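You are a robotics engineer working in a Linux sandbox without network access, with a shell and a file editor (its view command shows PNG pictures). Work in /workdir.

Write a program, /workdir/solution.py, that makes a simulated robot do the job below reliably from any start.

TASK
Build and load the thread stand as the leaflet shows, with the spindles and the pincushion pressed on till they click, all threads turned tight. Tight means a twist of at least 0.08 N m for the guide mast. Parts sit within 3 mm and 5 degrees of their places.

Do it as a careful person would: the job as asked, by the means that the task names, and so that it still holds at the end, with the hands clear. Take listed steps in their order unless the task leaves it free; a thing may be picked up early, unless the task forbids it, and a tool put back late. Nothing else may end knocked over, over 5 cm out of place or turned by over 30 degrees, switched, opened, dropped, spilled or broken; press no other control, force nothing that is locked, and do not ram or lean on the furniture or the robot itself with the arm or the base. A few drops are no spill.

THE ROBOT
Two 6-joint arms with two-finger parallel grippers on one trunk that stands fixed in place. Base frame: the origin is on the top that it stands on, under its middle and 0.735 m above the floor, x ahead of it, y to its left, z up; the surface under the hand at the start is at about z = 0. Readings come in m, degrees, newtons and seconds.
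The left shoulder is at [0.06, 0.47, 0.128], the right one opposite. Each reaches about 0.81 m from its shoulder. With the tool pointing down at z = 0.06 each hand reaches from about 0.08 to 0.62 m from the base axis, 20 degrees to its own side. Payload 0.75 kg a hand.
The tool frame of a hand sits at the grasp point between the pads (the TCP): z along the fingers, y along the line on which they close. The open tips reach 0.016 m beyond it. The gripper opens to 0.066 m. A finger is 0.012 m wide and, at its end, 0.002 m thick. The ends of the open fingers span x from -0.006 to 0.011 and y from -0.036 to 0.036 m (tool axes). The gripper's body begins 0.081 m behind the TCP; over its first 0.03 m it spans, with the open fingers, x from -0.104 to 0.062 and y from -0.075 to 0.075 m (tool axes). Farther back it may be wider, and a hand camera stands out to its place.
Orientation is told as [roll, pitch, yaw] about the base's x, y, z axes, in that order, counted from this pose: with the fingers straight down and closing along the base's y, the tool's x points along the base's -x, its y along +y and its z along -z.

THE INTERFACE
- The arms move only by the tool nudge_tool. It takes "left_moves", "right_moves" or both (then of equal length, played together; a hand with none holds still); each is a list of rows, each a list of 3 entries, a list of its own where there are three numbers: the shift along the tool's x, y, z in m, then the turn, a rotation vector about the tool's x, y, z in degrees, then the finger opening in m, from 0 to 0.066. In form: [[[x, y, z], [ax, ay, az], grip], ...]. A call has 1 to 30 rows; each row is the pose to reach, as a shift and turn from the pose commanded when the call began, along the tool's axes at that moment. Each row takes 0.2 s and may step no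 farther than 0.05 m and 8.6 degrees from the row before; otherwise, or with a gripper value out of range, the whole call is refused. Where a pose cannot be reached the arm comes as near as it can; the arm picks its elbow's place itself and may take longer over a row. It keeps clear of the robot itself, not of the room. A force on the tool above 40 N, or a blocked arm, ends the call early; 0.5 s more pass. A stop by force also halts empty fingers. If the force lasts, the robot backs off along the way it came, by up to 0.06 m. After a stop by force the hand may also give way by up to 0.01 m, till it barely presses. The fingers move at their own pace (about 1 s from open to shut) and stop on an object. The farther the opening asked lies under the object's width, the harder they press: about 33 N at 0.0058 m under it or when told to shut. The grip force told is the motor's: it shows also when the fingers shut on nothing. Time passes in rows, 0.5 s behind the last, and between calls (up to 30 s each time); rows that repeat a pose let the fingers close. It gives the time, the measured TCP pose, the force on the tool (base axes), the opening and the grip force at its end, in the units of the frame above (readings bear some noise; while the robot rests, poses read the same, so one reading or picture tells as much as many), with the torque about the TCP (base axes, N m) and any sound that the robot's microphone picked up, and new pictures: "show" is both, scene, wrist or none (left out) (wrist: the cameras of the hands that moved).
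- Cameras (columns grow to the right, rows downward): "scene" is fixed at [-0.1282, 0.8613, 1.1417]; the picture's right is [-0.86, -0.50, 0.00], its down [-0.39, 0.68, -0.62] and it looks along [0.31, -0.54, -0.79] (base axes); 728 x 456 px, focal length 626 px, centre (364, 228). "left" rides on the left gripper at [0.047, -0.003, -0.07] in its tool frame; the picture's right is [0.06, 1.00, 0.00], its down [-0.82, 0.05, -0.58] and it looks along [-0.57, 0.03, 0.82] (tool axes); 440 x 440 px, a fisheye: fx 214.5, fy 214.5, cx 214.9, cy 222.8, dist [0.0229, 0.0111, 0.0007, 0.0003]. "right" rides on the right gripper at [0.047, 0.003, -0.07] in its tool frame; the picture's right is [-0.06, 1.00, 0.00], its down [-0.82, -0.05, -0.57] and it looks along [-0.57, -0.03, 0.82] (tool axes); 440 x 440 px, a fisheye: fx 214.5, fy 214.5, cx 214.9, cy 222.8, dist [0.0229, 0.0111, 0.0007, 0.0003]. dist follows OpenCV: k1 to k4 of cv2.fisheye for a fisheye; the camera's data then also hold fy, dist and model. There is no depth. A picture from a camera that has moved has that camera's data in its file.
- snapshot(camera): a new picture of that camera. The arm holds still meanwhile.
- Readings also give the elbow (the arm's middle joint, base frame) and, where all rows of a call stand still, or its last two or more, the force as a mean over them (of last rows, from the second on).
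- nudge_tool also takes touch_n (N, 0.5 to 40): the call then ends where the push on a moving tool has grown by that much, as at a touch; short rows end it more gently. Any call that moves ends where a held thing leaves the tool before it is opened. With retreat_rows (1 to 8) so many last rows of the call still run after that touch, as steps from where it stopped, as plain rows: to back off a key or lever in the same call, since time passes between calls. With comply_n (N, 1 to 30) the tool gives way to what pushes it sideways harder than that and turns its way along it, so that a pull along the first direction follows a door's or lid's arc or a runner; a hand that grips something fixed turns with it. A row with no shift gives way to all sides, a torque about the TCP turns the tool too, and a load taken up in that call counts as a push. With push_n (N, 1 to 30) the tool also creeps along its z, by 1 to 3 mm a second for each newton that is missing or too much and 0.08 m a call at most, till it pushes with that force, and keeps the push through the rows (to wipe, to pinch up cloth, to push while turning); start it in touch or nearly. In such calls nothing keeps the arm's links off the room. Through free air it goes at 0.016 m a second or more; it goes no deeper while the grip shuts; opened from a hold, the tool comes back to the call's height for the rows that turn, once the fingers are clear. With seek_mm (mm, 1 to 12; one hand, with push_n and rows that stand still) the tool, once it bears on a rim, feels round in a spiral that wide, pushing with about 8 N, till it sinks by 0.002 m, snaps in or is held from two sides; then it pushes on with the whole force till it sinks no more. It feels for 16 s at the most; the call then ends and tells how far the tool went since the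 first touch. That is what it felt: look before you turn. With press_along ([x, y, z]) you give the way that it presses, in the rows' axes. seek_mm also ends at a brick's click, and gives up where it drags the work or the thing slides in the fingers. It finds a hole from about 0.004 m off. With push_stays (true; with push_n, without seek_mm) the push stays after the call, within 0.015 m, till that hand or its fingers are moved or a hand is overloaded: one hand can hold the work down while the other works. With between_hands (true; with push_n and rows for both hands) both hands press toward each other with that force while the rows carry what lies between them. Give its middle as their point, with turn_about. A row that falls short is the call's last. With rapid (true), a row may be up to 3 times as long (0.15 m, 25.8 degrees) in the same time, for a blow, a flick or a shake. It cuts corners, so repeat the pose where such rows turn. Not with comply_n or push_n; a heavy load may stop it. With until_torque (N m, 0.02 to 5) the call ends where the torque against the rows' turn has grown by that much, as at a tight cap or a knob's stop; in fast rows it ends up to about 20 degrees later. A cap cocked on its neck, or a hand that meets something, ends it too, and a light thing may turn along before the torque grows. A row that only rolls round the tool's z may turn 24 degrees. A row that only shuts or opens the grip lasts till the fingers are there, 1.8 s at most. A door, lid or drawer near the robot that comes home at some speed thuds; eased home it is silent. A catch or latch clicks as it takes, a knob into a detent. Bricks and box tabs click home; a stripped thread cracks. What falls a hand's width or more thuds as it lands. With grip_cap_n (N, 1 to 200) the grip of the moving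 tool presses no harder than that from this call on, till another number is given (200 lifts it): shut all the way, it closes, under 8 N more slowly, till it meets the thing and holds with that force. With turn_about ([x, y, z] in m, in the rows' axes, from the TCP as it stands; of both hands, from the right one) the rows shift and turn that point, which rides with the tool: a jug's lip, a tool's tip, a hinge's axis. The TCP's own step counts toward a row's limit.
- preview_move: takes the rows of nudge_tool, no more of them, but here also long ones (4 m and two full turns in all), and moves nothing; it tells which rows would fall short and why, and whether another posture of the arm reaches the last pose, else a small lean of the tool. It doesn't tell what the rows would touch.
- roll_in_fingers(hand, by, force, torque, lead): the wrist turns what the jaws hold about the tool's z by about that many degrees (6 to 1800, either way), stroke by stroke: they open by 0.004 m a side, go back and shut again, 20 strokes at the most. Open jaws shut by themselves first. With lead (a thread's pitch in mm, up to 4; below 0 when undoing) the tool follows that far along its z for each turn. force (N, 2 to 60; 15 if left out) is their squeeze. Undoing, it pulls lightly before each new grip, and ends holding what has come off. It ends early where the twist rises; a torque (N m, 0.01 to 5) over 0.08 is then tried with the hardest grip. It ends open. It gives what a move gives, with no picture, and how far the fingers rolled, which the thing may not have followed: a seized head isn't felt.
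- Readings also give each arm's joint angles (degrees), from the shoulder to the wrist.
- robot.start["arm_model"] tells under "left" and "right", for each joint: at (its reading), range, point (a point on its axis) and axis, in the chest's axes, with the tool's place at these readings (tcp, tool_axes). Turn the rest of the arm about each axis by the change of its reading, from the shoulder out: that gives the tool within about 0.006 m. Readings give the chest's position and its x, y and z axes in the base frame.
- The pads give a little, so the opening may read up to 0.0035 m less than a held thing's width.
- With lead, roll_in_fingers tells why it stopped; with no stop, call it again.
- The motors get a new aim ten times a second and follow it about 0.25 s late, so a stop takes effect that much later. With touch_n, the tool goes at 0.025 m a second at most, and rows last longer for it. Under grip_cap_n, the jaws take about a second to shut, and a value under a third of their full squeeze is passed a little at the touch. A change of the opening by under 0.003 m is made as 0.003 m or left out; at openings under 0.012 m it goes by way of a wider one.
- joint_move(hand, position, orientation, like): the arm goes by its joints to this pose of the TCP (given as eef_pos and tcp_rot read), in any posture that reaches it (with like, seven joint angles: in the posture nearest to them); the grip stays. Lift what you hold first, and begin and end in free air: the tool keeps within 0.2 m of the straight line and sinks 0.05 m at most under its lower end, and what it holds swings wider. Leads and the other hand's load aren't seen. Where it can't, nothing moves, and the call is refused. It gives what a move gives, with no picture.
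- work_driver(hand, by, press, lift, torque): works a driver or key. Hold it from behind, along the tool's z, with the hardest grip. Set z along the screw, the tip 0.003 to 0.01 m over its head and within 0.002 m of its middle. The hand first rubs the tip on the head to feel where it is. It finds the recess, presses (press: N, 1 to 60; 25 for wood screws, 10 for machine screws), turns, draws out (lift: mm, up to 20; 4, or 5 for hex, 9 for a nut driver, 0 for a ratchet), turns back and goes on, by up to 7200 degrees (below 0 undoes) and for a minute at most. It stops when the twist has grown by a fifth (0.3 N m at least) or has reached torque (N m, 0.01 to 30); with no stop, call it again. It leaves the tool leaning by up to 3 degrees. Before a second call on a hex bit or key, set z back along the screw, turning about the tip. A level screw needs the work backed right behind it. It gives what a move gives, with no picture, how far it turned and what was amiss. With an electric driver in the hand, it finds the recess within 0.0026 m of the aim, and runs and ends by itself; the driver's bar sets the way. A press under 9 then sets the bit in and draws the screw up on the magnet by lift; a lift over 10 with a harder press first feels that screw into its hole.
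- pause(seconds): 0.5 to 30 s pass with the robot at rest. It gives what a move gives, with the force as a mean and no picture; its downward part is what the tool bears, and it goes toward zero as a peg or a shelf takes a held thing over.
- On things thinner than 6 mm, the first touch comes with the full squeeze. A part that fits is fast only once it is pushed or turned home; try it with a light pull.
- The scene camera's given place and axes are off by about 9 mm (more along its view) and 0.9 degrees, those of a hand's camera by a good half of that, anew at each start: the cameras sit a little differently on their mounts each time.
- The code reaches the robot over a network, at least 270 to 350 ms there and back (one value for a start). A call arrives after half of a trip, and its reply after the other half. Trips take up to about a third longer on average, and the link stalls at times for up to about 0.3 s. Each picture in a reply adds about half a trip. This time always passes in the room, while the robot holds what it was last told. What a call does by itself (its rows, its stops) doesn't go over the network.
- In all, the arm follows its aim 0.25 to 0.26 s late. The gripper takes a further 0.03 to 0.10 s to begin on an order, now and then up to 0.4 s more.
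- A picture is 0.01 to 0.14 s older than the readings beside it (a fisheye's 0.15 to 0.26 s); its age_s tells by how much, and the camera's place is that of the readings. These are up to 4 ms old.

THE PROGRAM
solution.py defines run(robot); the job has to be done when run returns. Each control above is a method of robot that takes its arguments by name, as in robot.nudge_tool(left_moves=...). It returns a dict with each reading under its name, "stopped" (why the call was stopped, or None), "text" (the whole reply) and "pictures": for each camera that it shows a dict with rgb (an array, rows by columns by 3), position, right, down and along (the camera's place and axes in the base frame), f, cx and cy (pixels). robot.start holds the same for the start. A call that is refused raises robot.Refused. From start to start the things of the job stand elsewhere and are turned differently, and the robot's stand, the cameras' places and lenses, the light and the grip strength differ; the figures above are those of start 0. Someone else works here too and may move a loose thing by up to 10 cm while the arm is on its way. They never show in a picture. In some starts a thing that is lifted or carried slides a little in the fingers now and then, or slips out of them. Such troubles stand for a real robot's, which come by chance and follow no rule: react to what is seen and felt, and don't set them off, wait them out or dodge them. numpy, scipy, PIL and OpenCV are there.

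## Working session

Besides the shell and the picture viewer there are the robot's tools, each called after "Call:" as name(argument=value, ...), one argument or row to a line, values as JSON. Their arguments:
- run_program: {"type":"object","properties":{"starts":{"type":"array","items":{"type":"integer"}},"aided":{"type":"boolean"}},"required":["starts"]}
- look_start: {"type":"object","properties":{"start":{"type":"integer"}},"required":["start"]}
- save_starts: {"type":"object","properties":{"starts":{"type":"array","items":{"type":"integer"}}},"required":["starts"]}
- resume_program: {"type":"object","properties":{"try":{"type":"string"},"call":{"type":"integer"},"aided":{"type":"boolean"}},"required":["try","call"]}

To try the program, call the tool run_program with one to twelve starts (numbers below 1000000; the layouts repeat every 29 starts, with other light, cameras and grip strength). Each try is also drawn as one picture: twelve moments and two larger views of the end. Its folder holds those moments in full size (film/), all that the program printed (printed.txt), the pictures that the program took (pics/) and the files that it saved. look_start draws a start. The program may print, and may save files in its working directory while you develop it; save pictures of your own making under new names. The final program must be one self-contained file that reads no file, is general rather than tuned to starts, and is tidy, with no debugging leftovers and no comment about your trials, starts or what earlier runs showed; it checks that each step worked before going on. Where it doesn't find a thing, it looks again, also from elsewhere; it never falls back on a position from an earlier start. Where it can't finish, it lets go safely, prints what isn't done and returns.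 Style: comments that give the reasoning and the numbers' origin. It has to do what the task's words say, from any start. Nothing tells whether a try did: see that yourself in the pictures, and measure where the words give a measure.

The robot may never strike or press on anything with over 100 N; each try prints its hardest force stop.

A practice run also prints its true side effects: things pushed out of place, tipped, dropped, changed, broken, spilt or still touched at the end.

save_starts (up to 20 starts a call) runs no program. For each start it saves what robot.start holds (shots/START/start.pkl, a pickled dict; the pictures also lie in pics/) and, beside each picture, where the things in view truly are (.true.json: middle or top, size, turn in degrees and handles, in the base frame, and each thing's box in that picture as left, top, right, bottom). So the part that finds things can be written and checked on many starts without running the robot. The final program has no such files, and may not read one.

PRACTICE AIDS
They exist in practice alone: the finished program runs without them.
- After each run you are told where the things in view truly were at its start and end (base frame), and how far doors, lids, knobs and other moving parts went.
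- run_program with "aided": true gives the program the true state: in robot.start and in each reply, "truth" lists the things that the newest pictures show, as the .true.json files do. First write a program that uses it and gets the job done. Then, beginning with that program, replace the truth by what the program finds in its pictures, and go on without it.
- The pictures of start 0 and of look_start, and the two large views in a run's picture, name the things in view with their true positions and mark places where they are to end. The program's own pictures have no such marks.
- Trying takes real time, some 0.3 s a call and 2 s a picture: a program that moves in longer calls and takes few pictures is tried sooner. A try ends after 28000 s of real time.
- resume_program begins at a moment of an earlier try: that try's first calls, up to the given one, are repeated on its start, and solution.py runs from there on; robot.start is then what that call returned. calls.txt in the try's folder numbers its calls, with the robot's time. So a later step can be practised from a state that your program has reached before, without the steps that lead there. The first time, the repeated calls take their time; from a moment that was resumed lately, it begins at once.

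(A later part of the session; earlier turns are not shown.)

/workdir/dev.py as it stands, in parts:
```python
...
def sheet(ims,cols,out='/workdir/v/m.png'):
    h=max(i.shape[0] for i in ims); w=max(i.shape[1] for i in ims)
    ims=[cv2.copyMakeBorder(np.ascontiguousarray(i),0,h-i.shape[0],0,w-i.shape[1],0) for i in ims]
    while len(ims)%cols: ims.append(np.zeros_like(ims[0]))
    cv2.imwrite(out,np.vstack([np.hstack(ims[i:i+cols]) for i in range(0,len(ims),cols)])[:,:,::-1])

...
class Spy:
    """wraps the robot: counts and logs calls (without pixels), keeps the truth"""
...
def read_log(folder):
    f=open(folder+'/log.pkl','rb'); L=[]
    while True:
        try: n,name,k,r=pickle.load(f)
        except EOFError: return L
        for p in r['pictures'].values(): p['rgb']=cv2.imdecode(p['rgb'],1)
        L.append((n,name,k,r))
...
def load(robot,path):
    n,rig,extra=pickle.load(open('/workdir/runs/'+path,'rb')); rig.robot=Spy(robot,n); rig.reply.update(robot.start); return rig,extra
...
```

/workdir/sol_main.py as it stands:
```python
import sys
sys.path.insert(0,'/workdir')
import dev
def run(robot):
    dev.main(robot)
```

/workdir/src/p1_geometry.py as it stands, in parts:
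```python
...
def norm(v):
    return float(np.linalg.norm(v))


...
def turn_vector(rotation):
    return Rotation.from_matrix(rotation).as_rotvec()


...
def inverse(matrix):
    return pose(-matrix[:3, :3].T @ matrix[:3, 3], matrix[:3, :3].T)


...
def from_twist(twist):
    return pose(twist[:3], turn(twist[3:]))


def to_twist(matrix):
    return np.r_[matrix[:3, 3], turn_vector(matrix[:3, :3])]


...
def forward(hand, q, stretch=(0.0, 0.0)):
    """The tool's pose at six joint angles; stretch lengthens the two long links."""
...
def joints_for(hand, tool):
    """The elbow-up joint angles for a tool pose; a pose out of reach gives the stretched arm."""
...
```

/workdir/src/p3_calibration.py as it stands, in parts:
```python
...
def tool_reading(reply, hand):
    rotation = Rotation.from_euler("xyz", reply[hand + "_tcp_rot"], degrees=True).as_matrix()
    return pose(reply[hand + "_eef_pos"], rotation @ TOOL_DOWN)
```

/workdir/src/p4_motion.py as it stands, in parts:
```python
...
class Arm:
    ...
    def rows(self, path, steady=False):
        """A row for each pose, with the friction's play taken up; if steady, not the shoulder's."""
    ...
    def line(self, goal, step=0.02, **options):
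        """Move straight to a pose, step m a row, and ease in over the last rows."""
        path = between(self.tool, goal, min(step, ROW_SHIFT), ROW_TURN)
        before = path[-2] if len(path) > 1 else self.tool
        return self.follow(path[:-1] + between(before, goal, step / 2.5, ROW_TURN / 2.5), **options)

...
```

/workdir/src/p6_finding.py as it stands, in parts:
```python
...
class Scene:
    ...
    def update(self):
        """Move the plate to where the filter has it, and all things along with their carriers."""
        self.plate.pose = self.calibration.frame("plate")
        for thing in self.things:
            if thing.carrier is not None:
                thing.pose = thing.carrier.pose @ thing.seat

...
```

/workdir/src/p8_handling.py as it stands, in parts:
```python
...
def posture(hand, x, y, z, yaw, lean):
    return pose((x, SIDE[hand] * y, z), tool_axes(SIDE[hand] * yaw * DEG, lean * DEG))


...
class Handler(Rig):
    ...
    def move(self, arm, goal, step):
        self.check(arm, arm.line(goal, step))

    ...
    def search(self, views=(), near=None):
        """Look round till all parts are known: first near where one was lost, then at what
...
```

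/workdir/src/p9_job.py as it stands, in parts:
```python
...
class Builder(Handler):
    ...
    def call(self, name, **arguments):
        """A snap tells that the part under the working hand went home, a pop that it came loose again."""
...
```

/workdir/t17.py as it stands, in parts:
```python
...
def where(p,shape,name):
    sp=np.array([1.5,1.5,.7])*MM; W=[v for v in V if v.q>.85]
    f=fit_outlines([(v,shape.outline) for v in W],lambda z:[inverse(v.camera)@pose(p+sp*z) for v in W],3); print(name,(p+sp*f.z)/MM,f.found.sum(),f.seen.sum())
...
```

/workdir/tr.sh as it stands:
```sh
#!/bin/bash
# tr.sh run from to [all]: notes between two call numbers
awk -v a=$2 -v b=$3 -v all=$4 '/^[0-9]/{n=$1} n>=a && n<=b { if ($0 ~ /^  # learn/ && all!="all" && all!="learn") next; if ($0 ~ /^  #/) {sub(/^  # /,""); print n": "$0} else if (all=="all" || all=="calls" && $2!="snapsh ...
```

```bash
cd /workdir && cat > pk.py <<'EOF'
"""pk.py RUN [a b]: compact story of a try"""
import sys,re
import numpy as np
run=sys.argv[1]; a,b=(map(int,sys.argv[2:4]) if len(sys.argv)>3 else (0,10**6)); n=0; out=[]
def nums(s): return [float(x) for x in re.findall(r'-?\d+\.?\d*',s)]
for l in open(f'/workdir/runs/{run}/trace.txt'):
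    if l[0].isdigit():
        n=int(l.split()[0])
        if a<=n<=b:
            m=re.search('heard: (.*)',l)
            if m: out.append('<%s@%d>'%(m[1].strip()[:30],n))
            if 'STOP' in l and 'as much as was asked' not in l and 'torque asked' not in l: out.append('STOP@%d(%s)'%(n,l.split('STOP:')[1][:70]))
        continue
    if not a<=n<=b: continue
    w=l[4:].split(); k=w[0] if w else ''
    if k=='peck':
        v=nums(l.split('before')[1]); out.append('(%.1f %.1f|%.1f)'%(v[0],v[1],v[6]))
    elif k=='pick': out.append('\n%d pick %s'%(n,l[9:].split('[')[0].strip()+' L'+w[-1]))
    elif k=='TROUBLE': out.append('!!%d %s'%(n,' '.join(w[1:])))
    elif k=='press': out.append('P%s:%s'%(w[1],w[2]))
    elif k=='down': out.append('down %.1f'%nums(l)[2])
    elif k=='seated': out.append('seat%s'%re.sub(r'\s+',' ',l[l.index('['):]).strip())
    elif k=='aside': out.append('\naside')
    elif k=='slid': out.append('\n%d slid %s'%(n,re.sub(r'\s+',' ',l[9:]).strip()))
    elif k=='twists': out.append('tw%s'%np.round(nums(l),2))
    elif k=='reach': out.append('reach%s'%re.sub(r'\s+',' ',l[l.index('['):]).strip())
    elif k=='in' and (max(map(abs,nums(l)[:6]))>2.5 or nums(l)[-1]<.5): out.append('IH%s'%re.sub(r'\s+',' ',l[l.index('['):]).strip())
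print(' '.join(out))
EOF
python3 pk.py 026_start3 | cut -c1-700; python3 pk.py 026_start7 | cut -c1-700;  python3 pk.py 026_start4 | cut -c1-900
```

```text
aside 
47 pick guide bar left L0 
aside 
66 pick cone holder left L0 
102 slid [290.05 173.45] -89.56175724099391 True 
109 pick mast left L0 (-0.4 0.8|4.8) down -4.2 STOP@140(stopped in row 14 (left hand): the torque grew by the amount asked; th) tw[-0.26 -0.23 -0.15 -0.1 ] 
156 pick mast left L0 (0.8 -0.2|4.3) down -6.5 STOP@191(stopped in row 3 (left hand): the torque grew by the amount asked; the) tw[-0.24 -0.19 -0.11 -0.1 ] 
208 pick pincushion right L20 (0.5 0.1|-1.4) (-0.6 0.9|5.4) P8:0.1 P12:0.3 <snap@235> P16:1.4 down -1.5 
245 pick spindle left L0 (0.7 0.3|-0.7) (-2.0 -0.8|-1.2) IH[1.8 0.2 0.1 0.2 3. 0. ] 0.53 0.68 (0.1 0.8|-1.1) (-1.2 0.0|-0.7) (0.1 -0.8|6.5) P8:0.3 P12:0.3 <snap@299> P16:1.5 down -0.9 
308 pick spindle left L0 (-0.1 -0.7|6.5) P8:0.0 <snap@325> P12:1.2 down -1.9 
334 pick spindle left L0 STOP@339(stopped in row 17 (left hand): the held thing left the tool; the comma) !!339 the spindle slipped out of the left hand !!346 no hand can move the spindle !!348 no hand can move the spindle !!350 no hand can move the spindle !!352 no hand can move the spindle !!354 no hand can move the spindle !!356 no hand can move the spindle !!358 no hand can move the spindle !!360 no hand can move the spindle !!362 no hand can move the spindle

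aside 
47 pick guide bar left L0 
aside 
66 pick cone holder left L0 STOP@95(stopped in row 22 (left hand): the held thing left the tool; the comma) 
103 slid [332.74 95.49] -94.05010494675922 True 
128 slid [266.56 157.45] -90.22177449439472 True 
135 pick mast left L0 (-0.7 -0.2|1.5) (-0.5 -0.7|5.1) down -3.9 STOP@174(stopped in row 14 (left hand): the torque grew by the amount asked; th) tw[-0.1  -0.14 -0.22 -0.15] 
190 pick mast left L0 (0.8 -0.5|-0.9) (0.5 0.4|0.3) (0.2 0.5|2.4) (-0.8 0.1|-2.2) (-1.2 -1.0|-0.9) (0.2 -0.4|-2.2) (0.3 1.2|1.7) (-1.8 0.5|-0.7) (0.2 -0.7|-1.0) (-1.4 0.6|0.4) (-0.5 2.9|-0.6) (0.7 -0.9|3.9) down -5.6 STOP@312(stopped in row 14 (left hand): the torque grew by the amount asked; th) tw[-0.08 -0.03 -0.13 -0.11] 
329 pick pincushion right L20 !!335 the base is no longer where it was

aside !!43 the cone holder is no longer where it was 
aside 
53 pick cone holder left L10 
90 slid [289.84 158.35] -104.6826185802922 True 
97 pick mast left L0 (0.1 0.1|-0.7) (0.1 -0.1|-0.8) (-1.3 -0.6|-0.8) (-0.1 0.2|-0.5) (0.8 -1.5|-0.6) (-1.8 1.2|-0.3) (0.4 0.8|-0.6) (0.9 -0.7|-0.6) (0.6 1.1|-0.8) (-0.5 -1.4|-0.7) (0.0 -0.1|-0.8) (-0.4 0.4|-0.7) (0.2 1.4|4.1) down -4.9 STOP@224(stopped in row 7 (left hand): the torque grew by the amount asked; the) tw[-0.06 -0.08 -0.1  -0.1 ] STOP@248(stopped in row 12 (left hand): the torque grew by the amount asked; th) tw[-0.1  -0.16 -0.16 -0.19] 
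264 pick mast left L0 (-0.2 -0.3|-0.6) (0.2 1.4|0.2) (-0.0 -0.6|-0.1) (0.3 -0.0|-0.3) (-1.6 0.8|-0.2) (-0.8 0.8|-0.0) (0.9 0.0|-0.4) (-0.6 -0.4|-0.2) (1.5 -1.2|-0.2) (0.9 0.3|-0.5) (-0.3 -0.5|-0.6) (-1.4 -0.8|-0.4) (0.1 -1.8|-1.1) (-0.9 1.4|-0.5) (2.8 1.2|-0.6) (1.6 0.4|-0.6) !!409 the mast doesn't go on (-1.0 0.4|-0.5) (0.4 -0.2|-1.6) (1.0 0.7|-0.8) (-0.0 0.5|-0.7) (-0.1 -0.7|-0.8) (-0.6 -0.9|-0.8) (0.1 0.6|-2.3) (1.4 -1.7|-0.9) (0.5 0.9|-0.8) (1.9 -0.1|-2.9) (-1.1 0.2|-1.0) (-1.3 2.9|-1.9) (-0.4 1.4|-0.8) (1.2 -0.9|-0.3) (-1.5 -1.4|-0.7) (-1.1 1.2|-0.6) !!552 the mast doesn't go on (-0.5 1.0|-0.8) (0.1 -1.7|-0.9) (-1.0 -0.5|-0.9) (0.2 0.9|-0.8) (1.0 0.0|-0.9) (0.1 -0.0|-0.8) (0.3 -0.1|-0.4) (-0.8 0.5|-1.0) (-0.5 -2.3|-0.8) (0.8 -0.1|-0.6) (0.4 -1.5|-0.8) (-0.2 -0.4|-0.6) (-0.3 1.4|-0.5) (-2.8 0.1|-0.3) (1.4 1.4|-0.7) (-1.7 0.6|-0.4) !!697 the mast doesn't go on (-1.2 -0.2|-0.2) (0.1 0.
965 pick pincushion right L20 (0.6 0.6|-0.2) (-0.5 0.4|4.0) P8:0.8 P12:0.8 P16:1.0 <snap@991> P20:3.4 down 0.2 
1001 pick spindle left L0 (0.1 0.3|-1.7) (0.3 -0.6|-1.6) (-0.7 -0.4|-1.7) (-0.2 -0.2|-1.5) (-0.1 0.7|-1.8) (1.0 0.5|-1.5) (-1.5 0.3|0.3) (0.9 0.0|-2.2) (-0.4 1.5|5.9) P8:-0.0 P12:0.3 <snap@1098> P16:1.6 down -1.5 
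1107 pick spindle left L0 IH[-0.1 0.1 18.3 -0.2 -0.2 -0. ] 0.49 0.81 (-0.1 -0.3|6.2) <snap stopped in row 3 (left ha@1120> down -1.3 
1129 pick spindle left L0 (0.4 0.8|0.2) (-0.3 1.0|6.3) P8:0.0 P12:0.3 P16:0.4 P20:0.7 down -1.2 reach[-3.34 0.74 -0.08] 0.52 reach[-2.98 0.32 -0.08] 0.50 P8:0.2 P13:0.4 P18:0.7 P23:0.8 P28:0.9 STOP@1175(stopped in row 2 (left hand): the force on the tool passed its limit a) P33:0.3 seat[ 0.42 -0.47 1.07] 0.59 !!1178 the spindle isn't fast reach[-1.28 0.85 -0.04] 0.49 reach[-0.25 -1.7 0.08] 0.50 P8:7.8 seat[ 0.54 -0.47 1.9 ] 0.55 !!1192 the spindle isn't fast reach[-1.63 -0.97 0.02] 0.50 reach[-0.69 -1.48 0.06] 0.52 P8:8.2 seat[ 0.55 -0.88 0.43] 0.48 !!1206 the spindle isn't fast reach[-1.27 -1.36 0.07] 0.56 reach[-0.86 -1.71 0.09] 0.48 P8:7.8 seat[ 0.71 -0.59 0.9 ] 0.51 !!1220 the spindle isn't fast reach[-2.11 -1.26 -0. ] 0.56 reach[ 0.88 -1.98 0.13] 0.49 P8:7.6 seat[ 0.31 -0.65 1.57] 0.46 !!1234 the spindle isn't fast reach[-2.14 -1.03 0.02] 0.61 reach[-3. -1.1 0.01] 0.58 P8:6.3 P13:15
```

```bash
cd /workdir && W=230 ./tr.sh 026_start4 274 292 all; python3 - <<'EOF'
from dev import *
L=read_log('/workdir/runs/026_start4')
for n,name,k,r in L:
    if n in (281,):
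        print(n,name,[t for t in r.get('truth',[]) if 'mast' in t['name'] or 'base' in t['name']])
print([(n,name,'truth' in r) for n,name,k,r in L if 274<n<284])
EOF
```

```text
274 snapshot {'camera': 'left'} 
274: learn ('mat', 'plate') [21. 108.] [24 125] 1.2
275 {'left: 6} t531.8 [309.5 48.1 126.4] [0.4, -2.4, -47.9] F[4.1, -5.3, 1.1] T[0.13, 0.16, -0.02] w12.6 f33 
276 {'left: 11, 'touch_n': 3} t534.9 [308.9 48.7 124.1] [0.4, -2.3, -48.2] F[-3.8, 5.8, -2.7] T[-0.14, -0.14, 0.03] w12.6 f33 STOP:stopped in row 11 (left hand): the force on the tool changed by as much as was asked; the commanded
276: peck mast aim [0. 0. 0.] before [-0.24 -0.35 0. ] at [-0.72 -1.24 -0. ] sunk -0.6 True [-3.8 5.8 -2.7] tool [1.43 0. -0.01]
277 {'left: 8} t537.3 [310.6 45.8 140.4] [0.8, -0.4, -48.1] F[-4.9, 8.7, -3.5] T[-0.2, -0.15, -0.01] w12.6 f33 
278 {'left: 1} t538.4 [311.7 45.1 141.6] [0.9, -1.1, -47.9] F[5.7, -9.5, 0.1] T[0.09, 0.11, -0.02] w12.6 f33 
279 snapshot {'camera': 'left'} 
279: learn ('mat', 'plate') [23. 111.] [26 135] 1.0
279: in hand mast [0.1 0. -0.1 0. -0.1 0. ] 0.71 0.71
280 {'left: 3} t541.8 [311.8 45.4 135.6] [0.8, -1.4, -47.9] F[5.5, -10.6, 0.4] T[0.22, 0.02, -0.01] w12.6 f33 
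281 {'left: 4} t543.5 [311.1 46.9 129.5] [0.8, -1.3, -47.9] F[3.9, -8.7, 0.2] T[0.16, 0.0, 0.02] w12.6 f33 
282 snapshot {'camera': 'left'} 
282: learn ('mat', 'plate') [23. 109.] [26 126] 0.8
283 {'left: 6} t546.2 [311.5 46. 129.3] [0.7, -1.7, -47.9] F[4.2, -6.5, 1.6] T[0.2, 0.06, 0.0] w12.6 f33 
284 {'left: 15, 'touch_n': 3} t549.8 [309.7 45.1 123.2] [0.1, -1.9, -48.3] F[4.2, -6.1, 2.3] T[0.12, 0.0, 0.0] w12.6 f33 STOP:stopped in row 14 (left hand): the force on the tool changed by as much as was asked; the commanded pose
284: peck mast aim [0.07 0.39 -0. ] before [0.24 1.43 0. ] at [2.6 -0.29 -0. ] sunk 0.2 True [4.2 -6.1 2.3] tool [-1.06 -2.39 0.04]
285 {'left: 8} t552.2 [311.1 46.6 144. ] [0.9, -0.4, -47.9] F[-4.4, 9.0, -2.4] T[-0.16, -0.1, 0.03] w12.6 f33 
286 {'left: 2} t553.6 [311.8 45.6 139. ] [0.7, -1.2, -48.0] F[5.9, -10.9, 1.1] T[0.2, 0.02, 0.0] w12.6 f33 
287 snapshot {'camera': 'left'} 
287: learn ('mat', 'plate') [22. 114.] [25 132] 0.9
287: in hand mast [0.1 0. -0.1 0.1 0. 0. ] 0.72 0.72
288 {'left: 2} t556.8 [312.2 44.7 136.9] [0.6, -1.5, -48.0] F[4.8, -8.7, 1.7] T[0.19, 0.0, 0.02] w12.6 f33 
289 {'left: 5} t558.9 [310.8 44.6 131.9] [0.9, -1.7, -48.0] F[2.7, -5.8, 2.0] T[0.15, 0.18, -0.01] w12.6 f33 
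290 snapshot {'camera': 'left'} 
290: learn ('mat', 'plate') [22. 106.] [25 128] 0.8
291 {'left: 9} t562.0 [309.8 46. 123.7] [1.0, -1.4, -48.0] F[4.2, -7.3, 1.5] T[0.2, 0.09, -0.04] w12.6 f33 
292 {'left: 8, 'touch_n': 3} t564.1 [310.1 45.5 123.6] [0.5, -1.5, -48.0] F[0.2, -0.9, 0.1] T[-0.03, -0.08, -0.02] w12.6 f33 STOP:stopped in row 6 (left hand): the force on the tool changed by as much as was asked; the commanded p
281 nudge_tool [{'name': 'thread stand base', 'centre': [0.299, 0.171, 0.024], 'size': [0.26, 0.13, 0.03], 'yaw': -105.0, 'tilt': 0, 'foot_top_z': [0.009, 0.039]}, {'name': 'guide mast', 'centre': [0.373, 0.264, 0.098], 'size': [0.014, 0.014, 0.149], 'yaw': 69.0, 'tilt': 0, 'foot_top_z': [0.023, 0.172]}, {'name': 'guide mast', 'centre': [0.313, 0.054, 0.113], 'size': [0.014, 0.014, 0.149], 'yaw': 75.0, 'tilt': 1, 'foot_top_z': [0.038, 0.188]}]
[(275, 'nudge_tool', True), (276, 'nudge_tool', True), (277, 'nudge_tool', True), (278, 'nudge_tool', True), (279, 'snapshot', True), (280, 'nudge_tool', True), (281, 'nudge_tool', True), (282, 'snapshot', True), (283, 'nudge_tool', True)]
```

```bash
cd /workdir && cat > jq.py <<'EOF'
"""jq.py RUN a b: commanded and measured joint changes"""
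from dev import *
run,a,b=sys.argv[1],int(sys.argv[2]),int(sys.argv[3]); rep={}; lag=np.zeros(6)
for n,name,k,r in read_log('/workdir/runs/'+run):
    old=dict(rep); rep.update(r)
    if a<=n<=b and name=='nudge_tool':
        h='left' if 'left_moves' in k else 'right'; q0,q1=(joints_for(h,tool_reading(x,h)) for x in(old,rep)); row=k[h+'_moves'][-1]
        C=forward(h,q0-DEG*np.array([0,1,.4,0,0,0])); dc=(joints_for(h,C@from_twist(np.r_[row[0],np.array(row[1])*DEG]))-joints_for(h,C))/DEG
        lag+=dc-(q1-q0)/DEG
        print(n,len(k[h+'_moves']),'cmd',dc[:5],'got',((q1-q0)/DEG)[:5],'lag',lag[:5],'F',rep[h+'_ft_force'],'STOP'*bool(r['stopped']))
        if r['stopped']: lag[:]=0
print(q1/DEG)
EOF
python3 jq.py 026_start4 277 300 | sed 's/  */ /g'
```

```text
277 8 cmd [ 0. 2.27 -6.65 -0.07 6.73] got [ 0. 1.77 -6.06 0. 6.23] lag [-0. 0.5 -0.59 -0.07 0.5 ] F [-4.9, 8.7, -3.5] 
278 1 cmd [-0.17 -2.2 1.43 -0.07 -1.41] got [ 0.03 -0.28 0.24 -0.25 -0.62] lag [-0.2 -1.42 0.6 0.11 -0.29] F [5.7, -9.5, 0.1] 
280 3 cmd [-0.05 0.15 1.16 0.25 -1.16] got [-0.04 -0.16 1.42 0.03 -1.57] lag [-0.21 -1.11 0.33 0.32 0.13] F [5.5, -10.6, 0.4] 
281 4 cmd [-0.01 0.2 1.18 0.12 -1.17] got [-0.03 -0.13 1.39 0.02 -1.16] lag [-0.19 -0.78 0.12 0.43 0.12] F [3.9, -8.7, 0.2] 
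283 6 cmd [ 0.05 0.12 0.6 0.13 -0.87] got [ 0.01 -0.09 0.2 0.01 -0.52] lag [-0.15 -0.56 0.53 0.55 -0.23] F [4.2, -6.5, 1.6] 
284 15 cmd [ 0. 0.36 1.62 0.12 -1.8 ] got [ 0.01 -0.09 1.32 0.56 -1.56] lag [-0.16 -0.12 0.82 0.1 -0.48] F [4.2, -6.1, 2.3] STOP
285 8 cmd [-0.12 1.45 -5.89 -0.55 6.27] got [-0.03 0.61 -5.02 -0.48 6.04] lag [-0.09 0.84 -0.87 -0.07 0.23] F [-4.4, 9.0, -2.4] 
286 2 cmd [ 0.21 -1.69 1.73 0.13 -1.91] got [-0.03 -0.28 1.42 0.03 -1.97] lag [ 0.15 -0.57 -0.56 0.03 0.3 ] F [5.9, -10.9, 1.1] 
288 2 cmd [ 0.12 0.1 0.75 -0.16 -0.82] got [-0. 0.02 0.37 0.04 -0.71] lag [ 0.27 -0.49 -0.18 -0.16 0.18] F [4.8, -8.7, 1.7] 
289 5 cmd [ 0.12 0.23 1.4 -0.09 -1.3 ] got [ 0.28 -0.12 1.16 -0.35 -1.17] lag [ 0.11 -0.14 0.06 0.09 0.05] F [2.7, -5.8, 2.0] 
291 9 cmd [-0.31 0.19 0.97 0.34 -0.88] got [ 0.03 0.1 1.41 -0.04 -1.2 ] lag [-0.23 -0.06 -0.38 0.48 0.37] F [4.2, -7.3, 1.5] 
292 8 cmd [-0.2 0.2 0.83 0.29 -1.18] got [-0.19 -0.02 0.05 0.48 -0.24] lag [-0.24 0.16 0.39 0.28 -0.58] F [0.2, -0.9, 0.1] STOP
293 8 cmd [-0.01 0.2 0.81 -0.29 -0.99] got [-0.05 -0.02 0.1 0.1 -0.09] lag [ 0.04 0.22 0.72 -0.39 -0.89] F [-1.4, 1.0, -1.3] STOP
294 8 cmd [ 0.18 0.19 0.77 -0.29 -0.94] got [0. 0. 0. 0. 0.] lag [ 0.18 0.19 0.77 -0.29 -0.94] F [-0.8, 0.7, -0.4] STOP
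295 8 cmd [ 0.06 -0.41 -4.8 -0.3 5.34] got [-0.03 -0.13 -3.76 -0.54 4.72] lag [ 0.1 -0.28 -1.03 0.24 0.62] F [-2.0, 2.6, -4.1] 
296 2 cmd [ 0.04 0.32 0.93 0.34 -1.27] got [ 0.2 0.02 0.01 -0.03 -0.63] lag [-0.06 0.02 -0.12 0.61 -0.02] F [3.0, -4.5, 2.0] 
298 4 cmd [-0.24 0.2 1.53 0.18 -1.66] got [-0.22 -0.02 1.71 0.47 -1.9 ] lag [-0.08 0.24 -0.3 0.33 0.22] F [2.9, -4.3, 1.7] 
299 4 cmd [ 0.26 0.2 1.11 -0.37 -1.2 ] got [ 0. 0.02 0.96 -0.11 -1.05] lag [ 0.18 0.42 -0.14 0.07 0.07] F [1.4, -2.8, 2.0] 
[59.72 27.2 69.99 -0.93 81.36 11.96]
```

```bash
cd /workdir && cat > solution.py <<'EOF'
import sys
sys.path.insert(0,'/workdir')
from dev import *
def run(robot):
    b=Builder(Spy(robot)); rng=np.random.default_rng(1); out=[]
    b.move(b.arms['right'],posture('right',.33,.25,.14,-30,0),.03); b.move(b.arms['left'],posture('left',.31,.08,.15,-48,0),.03)
    C={h:a.sent for h,a in b.arms.items()}; q0={h:joints_for(h,C[h]) for h in C}; q={h:q0[h].copy() for h in C}
    for i in range(260):
        n=[1,1,2,4][i%4]; mv={}
        for h in C:
            size=np.exp(rng.uniform(np.log(.05),np.log(2.2),6))*DEG*[1,1.3,1,1,1,1]
            sign=np.where(rng.random(6)<.5-.22*(q[h]-q0[h])/DEG,1,-1)
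            if i%2: sign=np.where(abs(q[h]-q0[h])<2.5*DEG,b.arms[h].last,sign)
            b.arms[h].last=sign; new=q[h]+sign*size; rows=[]
            for p in np.linspace(q[h],new,n+1)[1:]:
                t=to_twist(inverse(C[h])@forward(h,p)); rows.append([list(t[:3]),list(t[3:]/DEG),.066])
            mv[h+'_moves']=rows; q[h]=new; C[h]=forward(h,new)
        r=b.call('nudge_tool',**mv)
        out.append((n,{h:(q[h].copy(),b.arms[h].joints,r[h+'_joint angles'],r[h+'_ft_force']) for h in C},r['stopped']))
        if i%10==5:
            r=b.call('pause',seconds=2); out.append((0,{h:(q[h].copy(),b.arms[h].joints,r[h+'_joint angles'],r[h+'_ft_force']) for h in C},None))
    pickle.dump(out,open('steps.pkl','wb'))
EOF
```

```text
(no output)
```

Call:
run_program(
  starts=[4,3],
)

```text
start 4: the program ran to its end; ended at 413 s after 288 calls; force stops 0; side effects: none; picture: runs/027_start4/film.png
truly, at the start (base frame, m): thread stand base middle [0.38, 0.05, 0.024], turned -90.0 degrees; cone holder middle [0.388, 0.336, 0.024], turned -87.0 degrees; quilting thread cone middle [0.446, -0.465, 0.033], turned 110.0 degrees; large metal bobbin middle [0.347, -0.378, 0.015], turned 7.0 degrees; cone holder middle [0.436, 0.492, 0.02], turned -64.0 degrees; quilting thread cone middle [0.494, -0.021, 0.042], turned -147.0 degrees; large metal bobbin middle [0.321, -0.111, 0.015], turned -1.0 degrees; cone holder middle [0.368, 0.234, 0.024], turned -155.0 degrees; quilting thread cone middle [0.432, -0.34, 0.042], turned 3.0 degrees; large metal bobbin middle [0.348, -0.218, 0.015], turned -172.0 degrees; thread guide bar middle [0.224, 0.317, 0.014], turned -137.0 degrees; steel spindle middle [0.47, 0.375, 0.058], turned 90.0 degrees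; steel spindle middle [0.47, 0.33, 0.058], turned 90.0 degrees; steel spindle middle [0.47, 0.285, 0.058], turned 90.0 degrees; guide mast middle [0.47, 0.42, 0.088], turned 90.0 degrees; guide mast middle [0.47, 0.24, 0.088], turned 90.0 degrees
truly, at the end (base frame, m): thread stand base middle [0.38, 0.05, 0.024], turned -90.0 degrees; cone holder middle [0.388, 0.336, 0.024], turned -87.0 degrees; quilting thread cone middle [0.446, -0.465, 0.033], turned 110.0 degrees; large metal bobbin middle [0.347, -0.378, 0.015], turned 7.0 degrees; cone holder middle [0.436, 0.492, 0.02], turned -64.0 degrees; quilting thread cone middle [0.494, -0.021, 0.042], turned -147.0 degrees; large metal bobbin middle [0.321, -0.111, 0.015], turned -1.0 degrees; cone holder middle [0.368, 0.234, 0.024], turned -155.0 degrees; quilting thread cone middle [0.432, -0.34, 0.042], turned 3.0 degrees; large metal bobbin middle [0.348, -0.218, 0.015], turned -172.0 degrees; thread guide bar middle [0.224, 0.317, 0.014], turned -137.0 degrees; steel spindle middle [0.47, 0.375, 0.058], turned 90.0 degrees; steel spindle middle [0.47, 0.33, 0.058], turned 90.0 degrees; steel spindle middle [0.47, 0.285, 0.058], turned 90.0 degrees; guide mast middle [0.47, 0.42, 0.088], turned 90.0 degrees; guide mast middle [0.47, 0.24, 0.088], turned 90.0 degrees

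start 3: the program ran to its end; ended at 418 s after 288 calls; force stops 0; side effects: none; picture: runs/027_start3/film.png
truly, at the start (base frame, m): thread stand base middle [0.38, 0.05, 0.024], turned -90.0 degrees; cone holder middle [0.405, 0.416, 0.024], turned 72.0 degrees; quilting thread cone middle [0.451, -0.47, 0.033], turned 84.0 degrees; large metal bobbin middle [0.327, -0.177, 0.015], turned 62.0 degrees; cone holder middle [0.342, 0.257, 0.024], turned -73.0 degrees; quilting thread cone middle [0.511, 0.086, 0.042], turned 54.0 degrees; large metal bobbin middle [0.358, -0.294, 0.015], turned -152.0 degrees; cone holder middle [0.531, 0.435, 0.024], turned -178.0 degrees; quilting thread cone middle [0.497, -0.316, 0.042], turned 164.0 degrees; large metal bobbin middle [0.359, -0.368, 0.015], turned 177.0 degrees; thread guide bar middle [0.249, 0.126, 0.014], turned 105.0 degrees; steel spindle middle [0.47, 0.375, 0.058], turned 90.0 degrees; steel spindle middle [0.47, 0.33, 0.058], turned 90.0 degrees; steel spindle middle [0.47, 0.285, 0.058], turned 90.0 degrees; guide mast middle [0.47, 0.42, 0.088], turned 90.0 degrees; guide mast middle [0.47, 0.24, 0.088], turned 90.0 degrees
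truly, at the end (base frame, m): thread stand base middle [0.38, 0.05, 0.024], turned -90.0 degrees; cone holder middle [0.405, 0.416, 0.024], turned 72.0 degrees; quilting thread cone middle [0.451, -0.47, 0.033], turned 84.0 degrees; large metal bobbin middle [0.327, -0.177, 0.015], turned 62.0 degrees; cone holder middle [0.342, 0.257, 0.024], turned -73.0 degrees; quilting thread cone middle [0.511, 0.086, 0.042], turned 54.0 degrees; large metal bobbin middle [0.358, -0.294, 0.015], turned -152.0 degrees; cone holder middle [0.531, 0.435, 0.024], turned -178.0 degrees; quilting thread cone middle [0.497, -0.316, 0.042], turned 164.0 degrees; large metal bobbin middle [0.359, -0.368, 0.015], turned 177.0 degrees; thread guide bar middle [0.249, 0.126, 0.014], turned 105.0 degrees; steel spindle middle [0.47, 0.375, 0.058], turned 90.0 degrees; steel spindle middle [0.47, 0.33, 0.058], turned 90.0 degrees; steel spindle middle [0.47, 0.285, 0.058], turned 90.0 degrees; guide mast middle [0.47, 0.42, 0.088], turned 90.0 degrees; guide mast middle [0.47, 0.24, 0.088], turned 90.0 degrees
```

```bash
cd /workdir && cp sol_main.py solution.py && cat > t64.py <<'EOF'
from dev import *
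ims=[]
for s,h in((4,'left'),(4,'right'),(3,'left')):
    O=pickle.load(open(f'/workdir/runs/027_start{s}/steps.pkl','rb')); n=np.array([o[0] for o in O]); cmd,got=(np.array([o[1][h][k] for o in O])/DEG for k in(0,1))
    lag=cmd-got; mid=(np.percentile(lag,90,0)+np.percentile(lag,10,0))/2; lag-=mid
    print(s,h,'mid',mid,'creep in pause',abs(np.diff(got,axis=0)[n[1:]==0]).mean(0))
    for j in range(5):
        im=np.full((300,330,3),255,np.uint8); Y=[.5,1.3,.8,.8,.8][j]; X=3
        P=lambda x,y:(int(165+x/X*160),int(150-y/Y*145))
        for y in np.arange(-1.2,1.3,.2): cv2.line(im,P(-X,y),P(X,y),(225,225,225) if abs(y)>.01 else (0,0,0))
        for x in range(-3,4): cv2.line(im,P(x,-Y),P(x,Y),(225,225,225))
        for i in range(1,len(n)):
            if n[i]: cv2.circle(im,P(cmd[i,j]-cmd[i-1,j]+lag[i-1,j],lag[i,j]),2,{1:(255,0,0),2:(0,160,0),4:(0,0,255)}[n[i]],-1)
        cv2.putText(im,f'{s}{h[0]} j{j} +-{Y}',(2,12),0,.45,(0,0,0)); ims.append(im)
sheet(ims,5)
EOF
python3 t64.py
```

```text
4 left mid [-0.01 -1.34 -0.49  0.15  0.22 -0.01] creep in pause [0.02 0.07 0.09 0.05 0.07 0.04]
4 right mid [-0.05 -0.97 -0.41  0.1  -0.04 -0.16] creep in pause [0.04 0.07 0.09 0.05 0.06 0.06]
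3 left mid [-0.01 -1.37 -0.43 -0.01  0.18  0.01] creep in pause [0.03 0.06 0.07 0.04 0.07 0.06]
```

View /workdir/v/m.png

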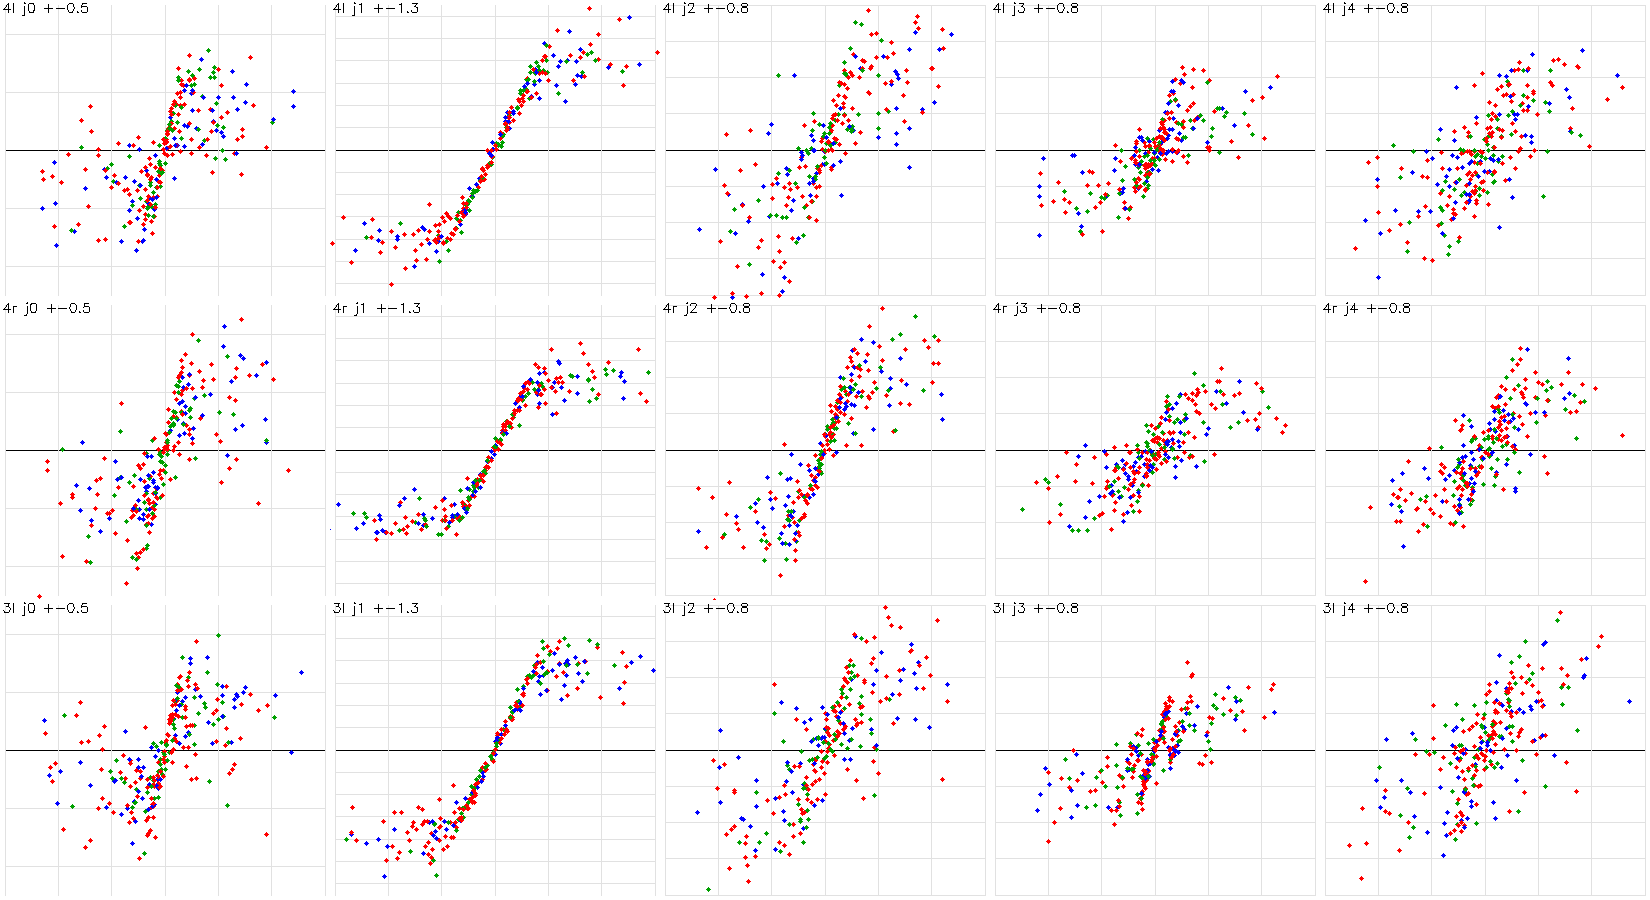

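```bash
cd /workdir && cat > t65.py <<'EOF'
from dev import *
ims=[]
for s,h in((4,'left'),(4,'right'),(3,'left')):
    O=pickle.load(open(f'/workdir/runs/027_start{s}/steps.pkl','rb')); n=np.array([o[0] for o in O]); cmd,got=(np.array([o[1][h][k] for o in O])/DEG for k in(0,1))
    rd=np.array([o[1][h][2] for o in O])[:,[0,1,3,4,5,6]]
    print('pose-derived minus read joints sd',(got-rd).std(0), 'third joint',np.array([o[1][h][2] for o in O])[:,2].std())
    lag=cmd-got; mid=(np.percentile(lag,90,0)+np.percentile(lag,10,0))/2; lag-=mid
    for j in range(5):
        im=np.full((300,330,3),255,np.uint8); Y=[.5,1.3,.8,.8,.8][j]; X=2.5
        P=lambda x,y:(int(165+x/X*160),int(150-y/Y*145))
        for x in range(-3,4): cv2.line(im,P(x,-Y),P(x,Y),(225,225,225))
        for i in range(1,len(n)):
            d=got[i,j]-got[i-1,j]
            if n[i]: cv2.circle(im,P(got[i,j]-np.median(got[:,j]),lag[i,j]),2,(255,0,0) if d>.15 else (0,0,255) if d<-.15 else (180,180,180),-1)
        ims.append(im)
sheet(ims,5)
EOF
python3 t65.py
```

```text
pose-derived minus read joints sd [0.03 0.04 0.06 0.04 0.05 0.05] third joint 0.0
pose-derived minus read joints sd [0.04 0.04 0.05 0.04 0.05 0.05] third joint 0.0
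pose-derived minus read joints sd [0.04 0.04 0.06 0.04 0.05 0.04] third joint 0.0
```

View /workdir/v/m.png

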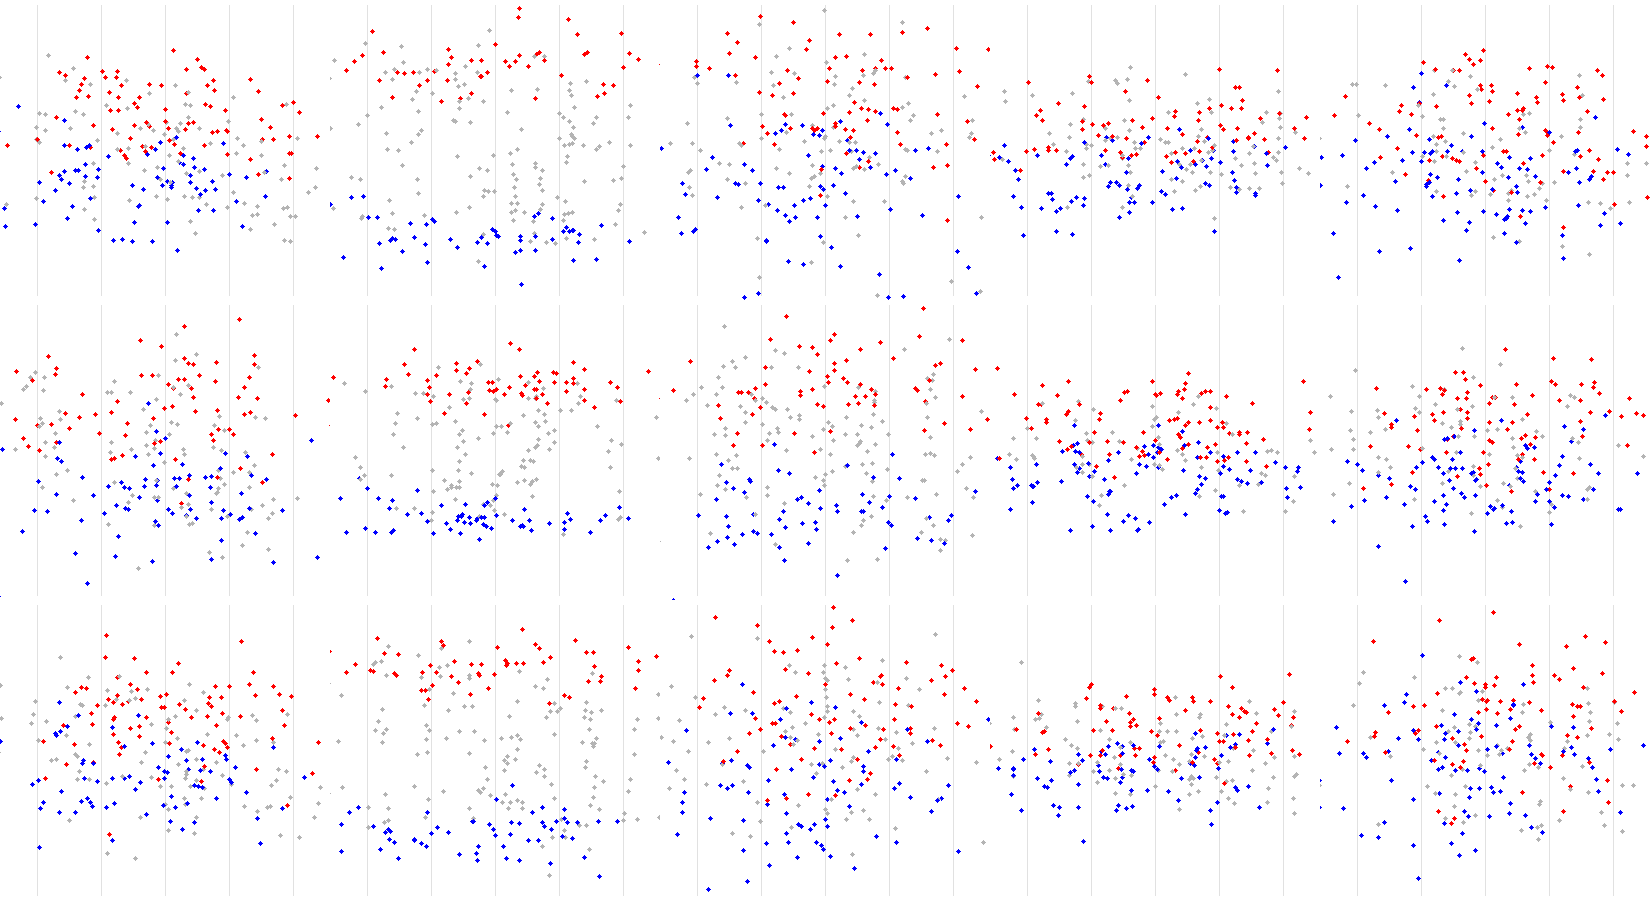

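```bash
cd /workdir && cat > t66.py <<'EOF'
from dev import *
ims=[]
for s,h in((4,'left'),(4,'right')):
    O=pickle.load(open(f'/workdir/runs/027_start{s}/steps.pkl','rb')); n=np.array([o[0] for o in O]); cmd,got=(np.array([o[1][h][k] for o in O]) for k in(0,1))
    L=read_log(f'/workdir/runs/027_start{s}')[-len(O):]; tau=[]
    for q,(_,_,_,r) in zip(got,L):
        T=forward(h,q); J=np.array([np.r_[forward(h,q+1e-5*e)[:3,3]-T[:3,3],turn_vector(forward(h,q+1e-5*e)[:3,:3]@T[:3,:3].T)]/1e-5 for e in np.eye(6)])
        tau.append(-J@np.r_[r[h+'_ft_force'],r[h+'_wrist_torque']])
    tau=np.array(tau); tl=tau/STIFFNESS/DEG; lag=(cmd-got)/DEG; lag-=(np.percentile(lag,90,0)+np.percentile(lag,10,0))/2
    d=np.diff(got,axis=0,prepend=got[:1])/DEG
    for j in range(5):
        im=np.full((300,330,3),255,np.uint8); Y=[.5,1.3,.8,.8,.8][j]
        P=lambda x,y:(int(165+x/Y*160),int(150-y/Y*145)); cv2.line(im,P(-Y,-Y),P(Y,Y),(200,200,200))
        for i in range(1,len(n)): cv2.circle(im,P(lag[i,j],tl[i,j]),2,(255,0,0) if d[i,j]>.15 else (0,0,255) if d[i,j]<-.15 else (180,180,180),-1)
        ims.append(im)
    m=(abs(d[:,:5])>.15).all(1); play=[np.mean(lag[m,j]*np.sign(d[m,j])) for j in range(6)]; res=(lag-np.sign(d)*play)[m]
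    E=np.array([to_twist(inverse(forward(h,q))@forward(h,q+e*DEG)) for q,e in zip(got[m],res)])*[1e3,1e3,1e3,57,57,57]
    print(m.sum(),'play',np.array(play),'res sd',res.std(0),'cart sd',E.std(0)); print(np.corrcoef(res.T)[:5,:5])
sheet(ims,5)
EOF
python3 t66.py
```

```text
28 play [0.07 0.82 0.24 0.14 0.21 0.11] res sd [0.08 0.15 0.26 0.11 0.24 0.17] cart sd [0.8  0.72 1.08 0.12 0.23 0.18]
[[ 1.    0.21 -0.06 -0.16 -0.06]
 [ 0.21  1.   -0.65 -0.17  0.59]
 [-0.06 -0.65  1.    0.27 -0.68]
 [-0.16 -0.17  0.27  1.   -0.17]
 [-0.06  0.59 -0.68 -0.17  1.  ]]
21 play [0.2  0.58 0.44 0.11 0.17 0.07] res sd [0.14 0.13 0.2  0.13 0.16 0.21] cart sd [0.62 0.7  0.7  0.12 0.14 0.18]
[[ 1.    0.21 -0.22 -0.62  0.19]
 [ 0.21  1.   -0.72  0.2   0.66]
 [-0.22 -0.72  1.   -0.11 -0.82]
 [-0.62  0.2  -0.11  1.    0.05]
 [ 0.19  0.66 -0.82  0.05  1.  ]]
```

View /workdir/v/m.png

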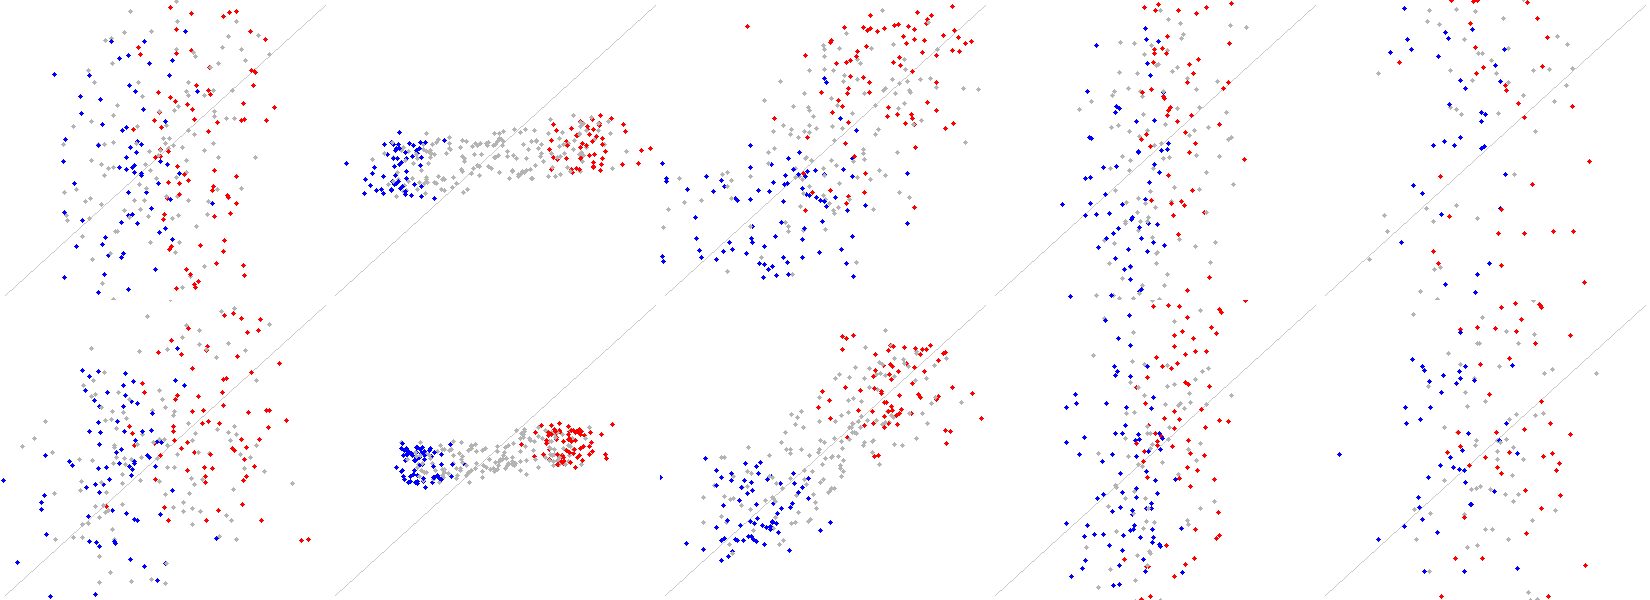

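```bash
cd /workdir && cat > t67.py <<'EOF'
from dev import *
for s,h in((4,'left'),(4,'right'),(3,'left'),(3,'right')):
    O=pickle.load(open(f'/workdir/runs/027_start{s}/steps.pkl','rb')); n=np.array([o[0] for o in O]); cmd,got=(np.array([o[1][h][k] for o in O])/DEG for k in(0,1))
    lag=cmd-got; d=np.diff(got,axis=0,prepend=got[:1]); dc=np.diff(cmd,axis=0,prepend=cmd[:1]); out=[]
    for j in range(6):
        m=(abs(d[:,j])>.25)&(n>0); B=[np.c_[np.ones(len(n)),np.sign(d[:,j])],cmd-cmd.mean(0),dc,dc/np.maximum(n,1)[:,None]]; r=[]
        for k in range(1,5):
            A=np.hstack(B[:k])[m]; x=np.linalg.lstsq(A,lag[m,j],rcond=None)[0]; e=lag[m,j]-A@x; r.append(np.sqrt(e@e/(len(e)-A.shape[1])))
        out.append('%s play %.2f'%(np.array(r),x[1]))
    print(s,h,*out,sep=' | ')
# Cartesian size of the commanded step against whether anything moved
h='left'; O=pickle.load(open(f'/workdir/runs/027_start4/steps.pkl','rb'))
L=read_log('/workdir/runs/026_start4'); rep={}; R=[]
for n,name,k,r in L:
    old=dict(rep); rep.update(r)
    if name=='nudge_tool' and 'left_moves' in k and not r['stopped']:
        row=k['left_moves'][-1]; t=to_twist(inverse(tool_reading(old,h))@tool_reading(rep,h))
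        if 0<norm(row[0])<.004 and norm(row[1])<1: R.append((norm(row[0])*1e3,norm(row[1]),norm(t[:3])*1e3,norm(t[3:])/DEG))
R=np.array(sorted(R)); print(R[:30].T)
EOF
python3 t67.py
```

```text
4 | left | [0.11 0.1  0.1  0.1 ] play 0.12 | [0.17 0.17 0.16 0.17] play 0.71 | [0.25 0.25 0.23 0.22] play 0.13 | [0.14 0.13 0.12 0.12] play 0.07 | [0.23 0.23 0.2  0.2 ] play -0.00 | [0.18 0.18 0.16 0.16] play 0.03
4 | right | [0.13 0.13 0.12 0.12] play 0.11 | [0.13 0.13 0.12 0.12] play 0.55 | [0.17 0.17 0.17 0.17] play 0.27 | [0.14 0.14 0.12 0.12] play 0.05 | [0.18 0.17 0.14 0.14] play 0.03 | [0.21 0.21 0.19 0.19] play -0.00
3 | left | [0.12 0.12 0.11 0.11] play 0.14 | [0.16 0.15 0.15 0.15] play 0.66 | [0.26 0.26 0.24 0.23] play 0.08 | [0.13 0.13 0.11 0.11] play 0.04 | [0.25 0.24 0.21 0.21] play -0.03 | [0.17 0.17 0.16 0.16] play 0.02
3 | right | [0.14 0.14 0.14 0.14] play 0.07 | [0.15 0.15 0.14 0.14] play 0.51 | [0.2 0.2 0.2 0.2] play 0.24 | [0.14 0.14 0.12 0.12] play 0.01 | [0.19 0.19 0.16 0.16] play 0.05 | [0.23 0.22 0.21 0.21] play -0.00
[[1.15 1.48 1.54 1.57 1.66 1.66 1.81 1.92 2.01 2.09 2.1  2.12 2.15 2.21 2.21 2.22 2.31 2.44 2.44 2.51 2.57 2.58 2.62 2.62 2.7  2.74 2.74 2.79 2.79 2.81]
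 [0.3  0.45 0.33 0.57 0.19 0.14 0.27 0.28 0.36 0.29 0.07 0.52 0.32 0.17 0.38 0.15 0.42 0.2  0.18 0.16 0.5  0.15 0.17 0.04 0.25 0.36 0.44 0.55 0.09 0.08]
 [0.76 2.83 0.41 2.32 0.9  1.93 0.   1.39 0.1  0.79 2.5  0.94 2.69 1.46 2.31 2.3  3.13 2.57 1.73 2.89 3.14 2.88 3.08 2.64 2.09 3.65 3.39 4.72 2.11 3.09]
 [0.1  0.33 0.2  0.5  0.1  0.46 0.   0.36 0.1  0.18 0.22 0.3  0.45 0.2  0.36 0.1  0.3  0.39 0.32 0.1  0.45 0.41 0.1  0.1  0.1  0.41 0.2  0.49 0.   0.17]]
```

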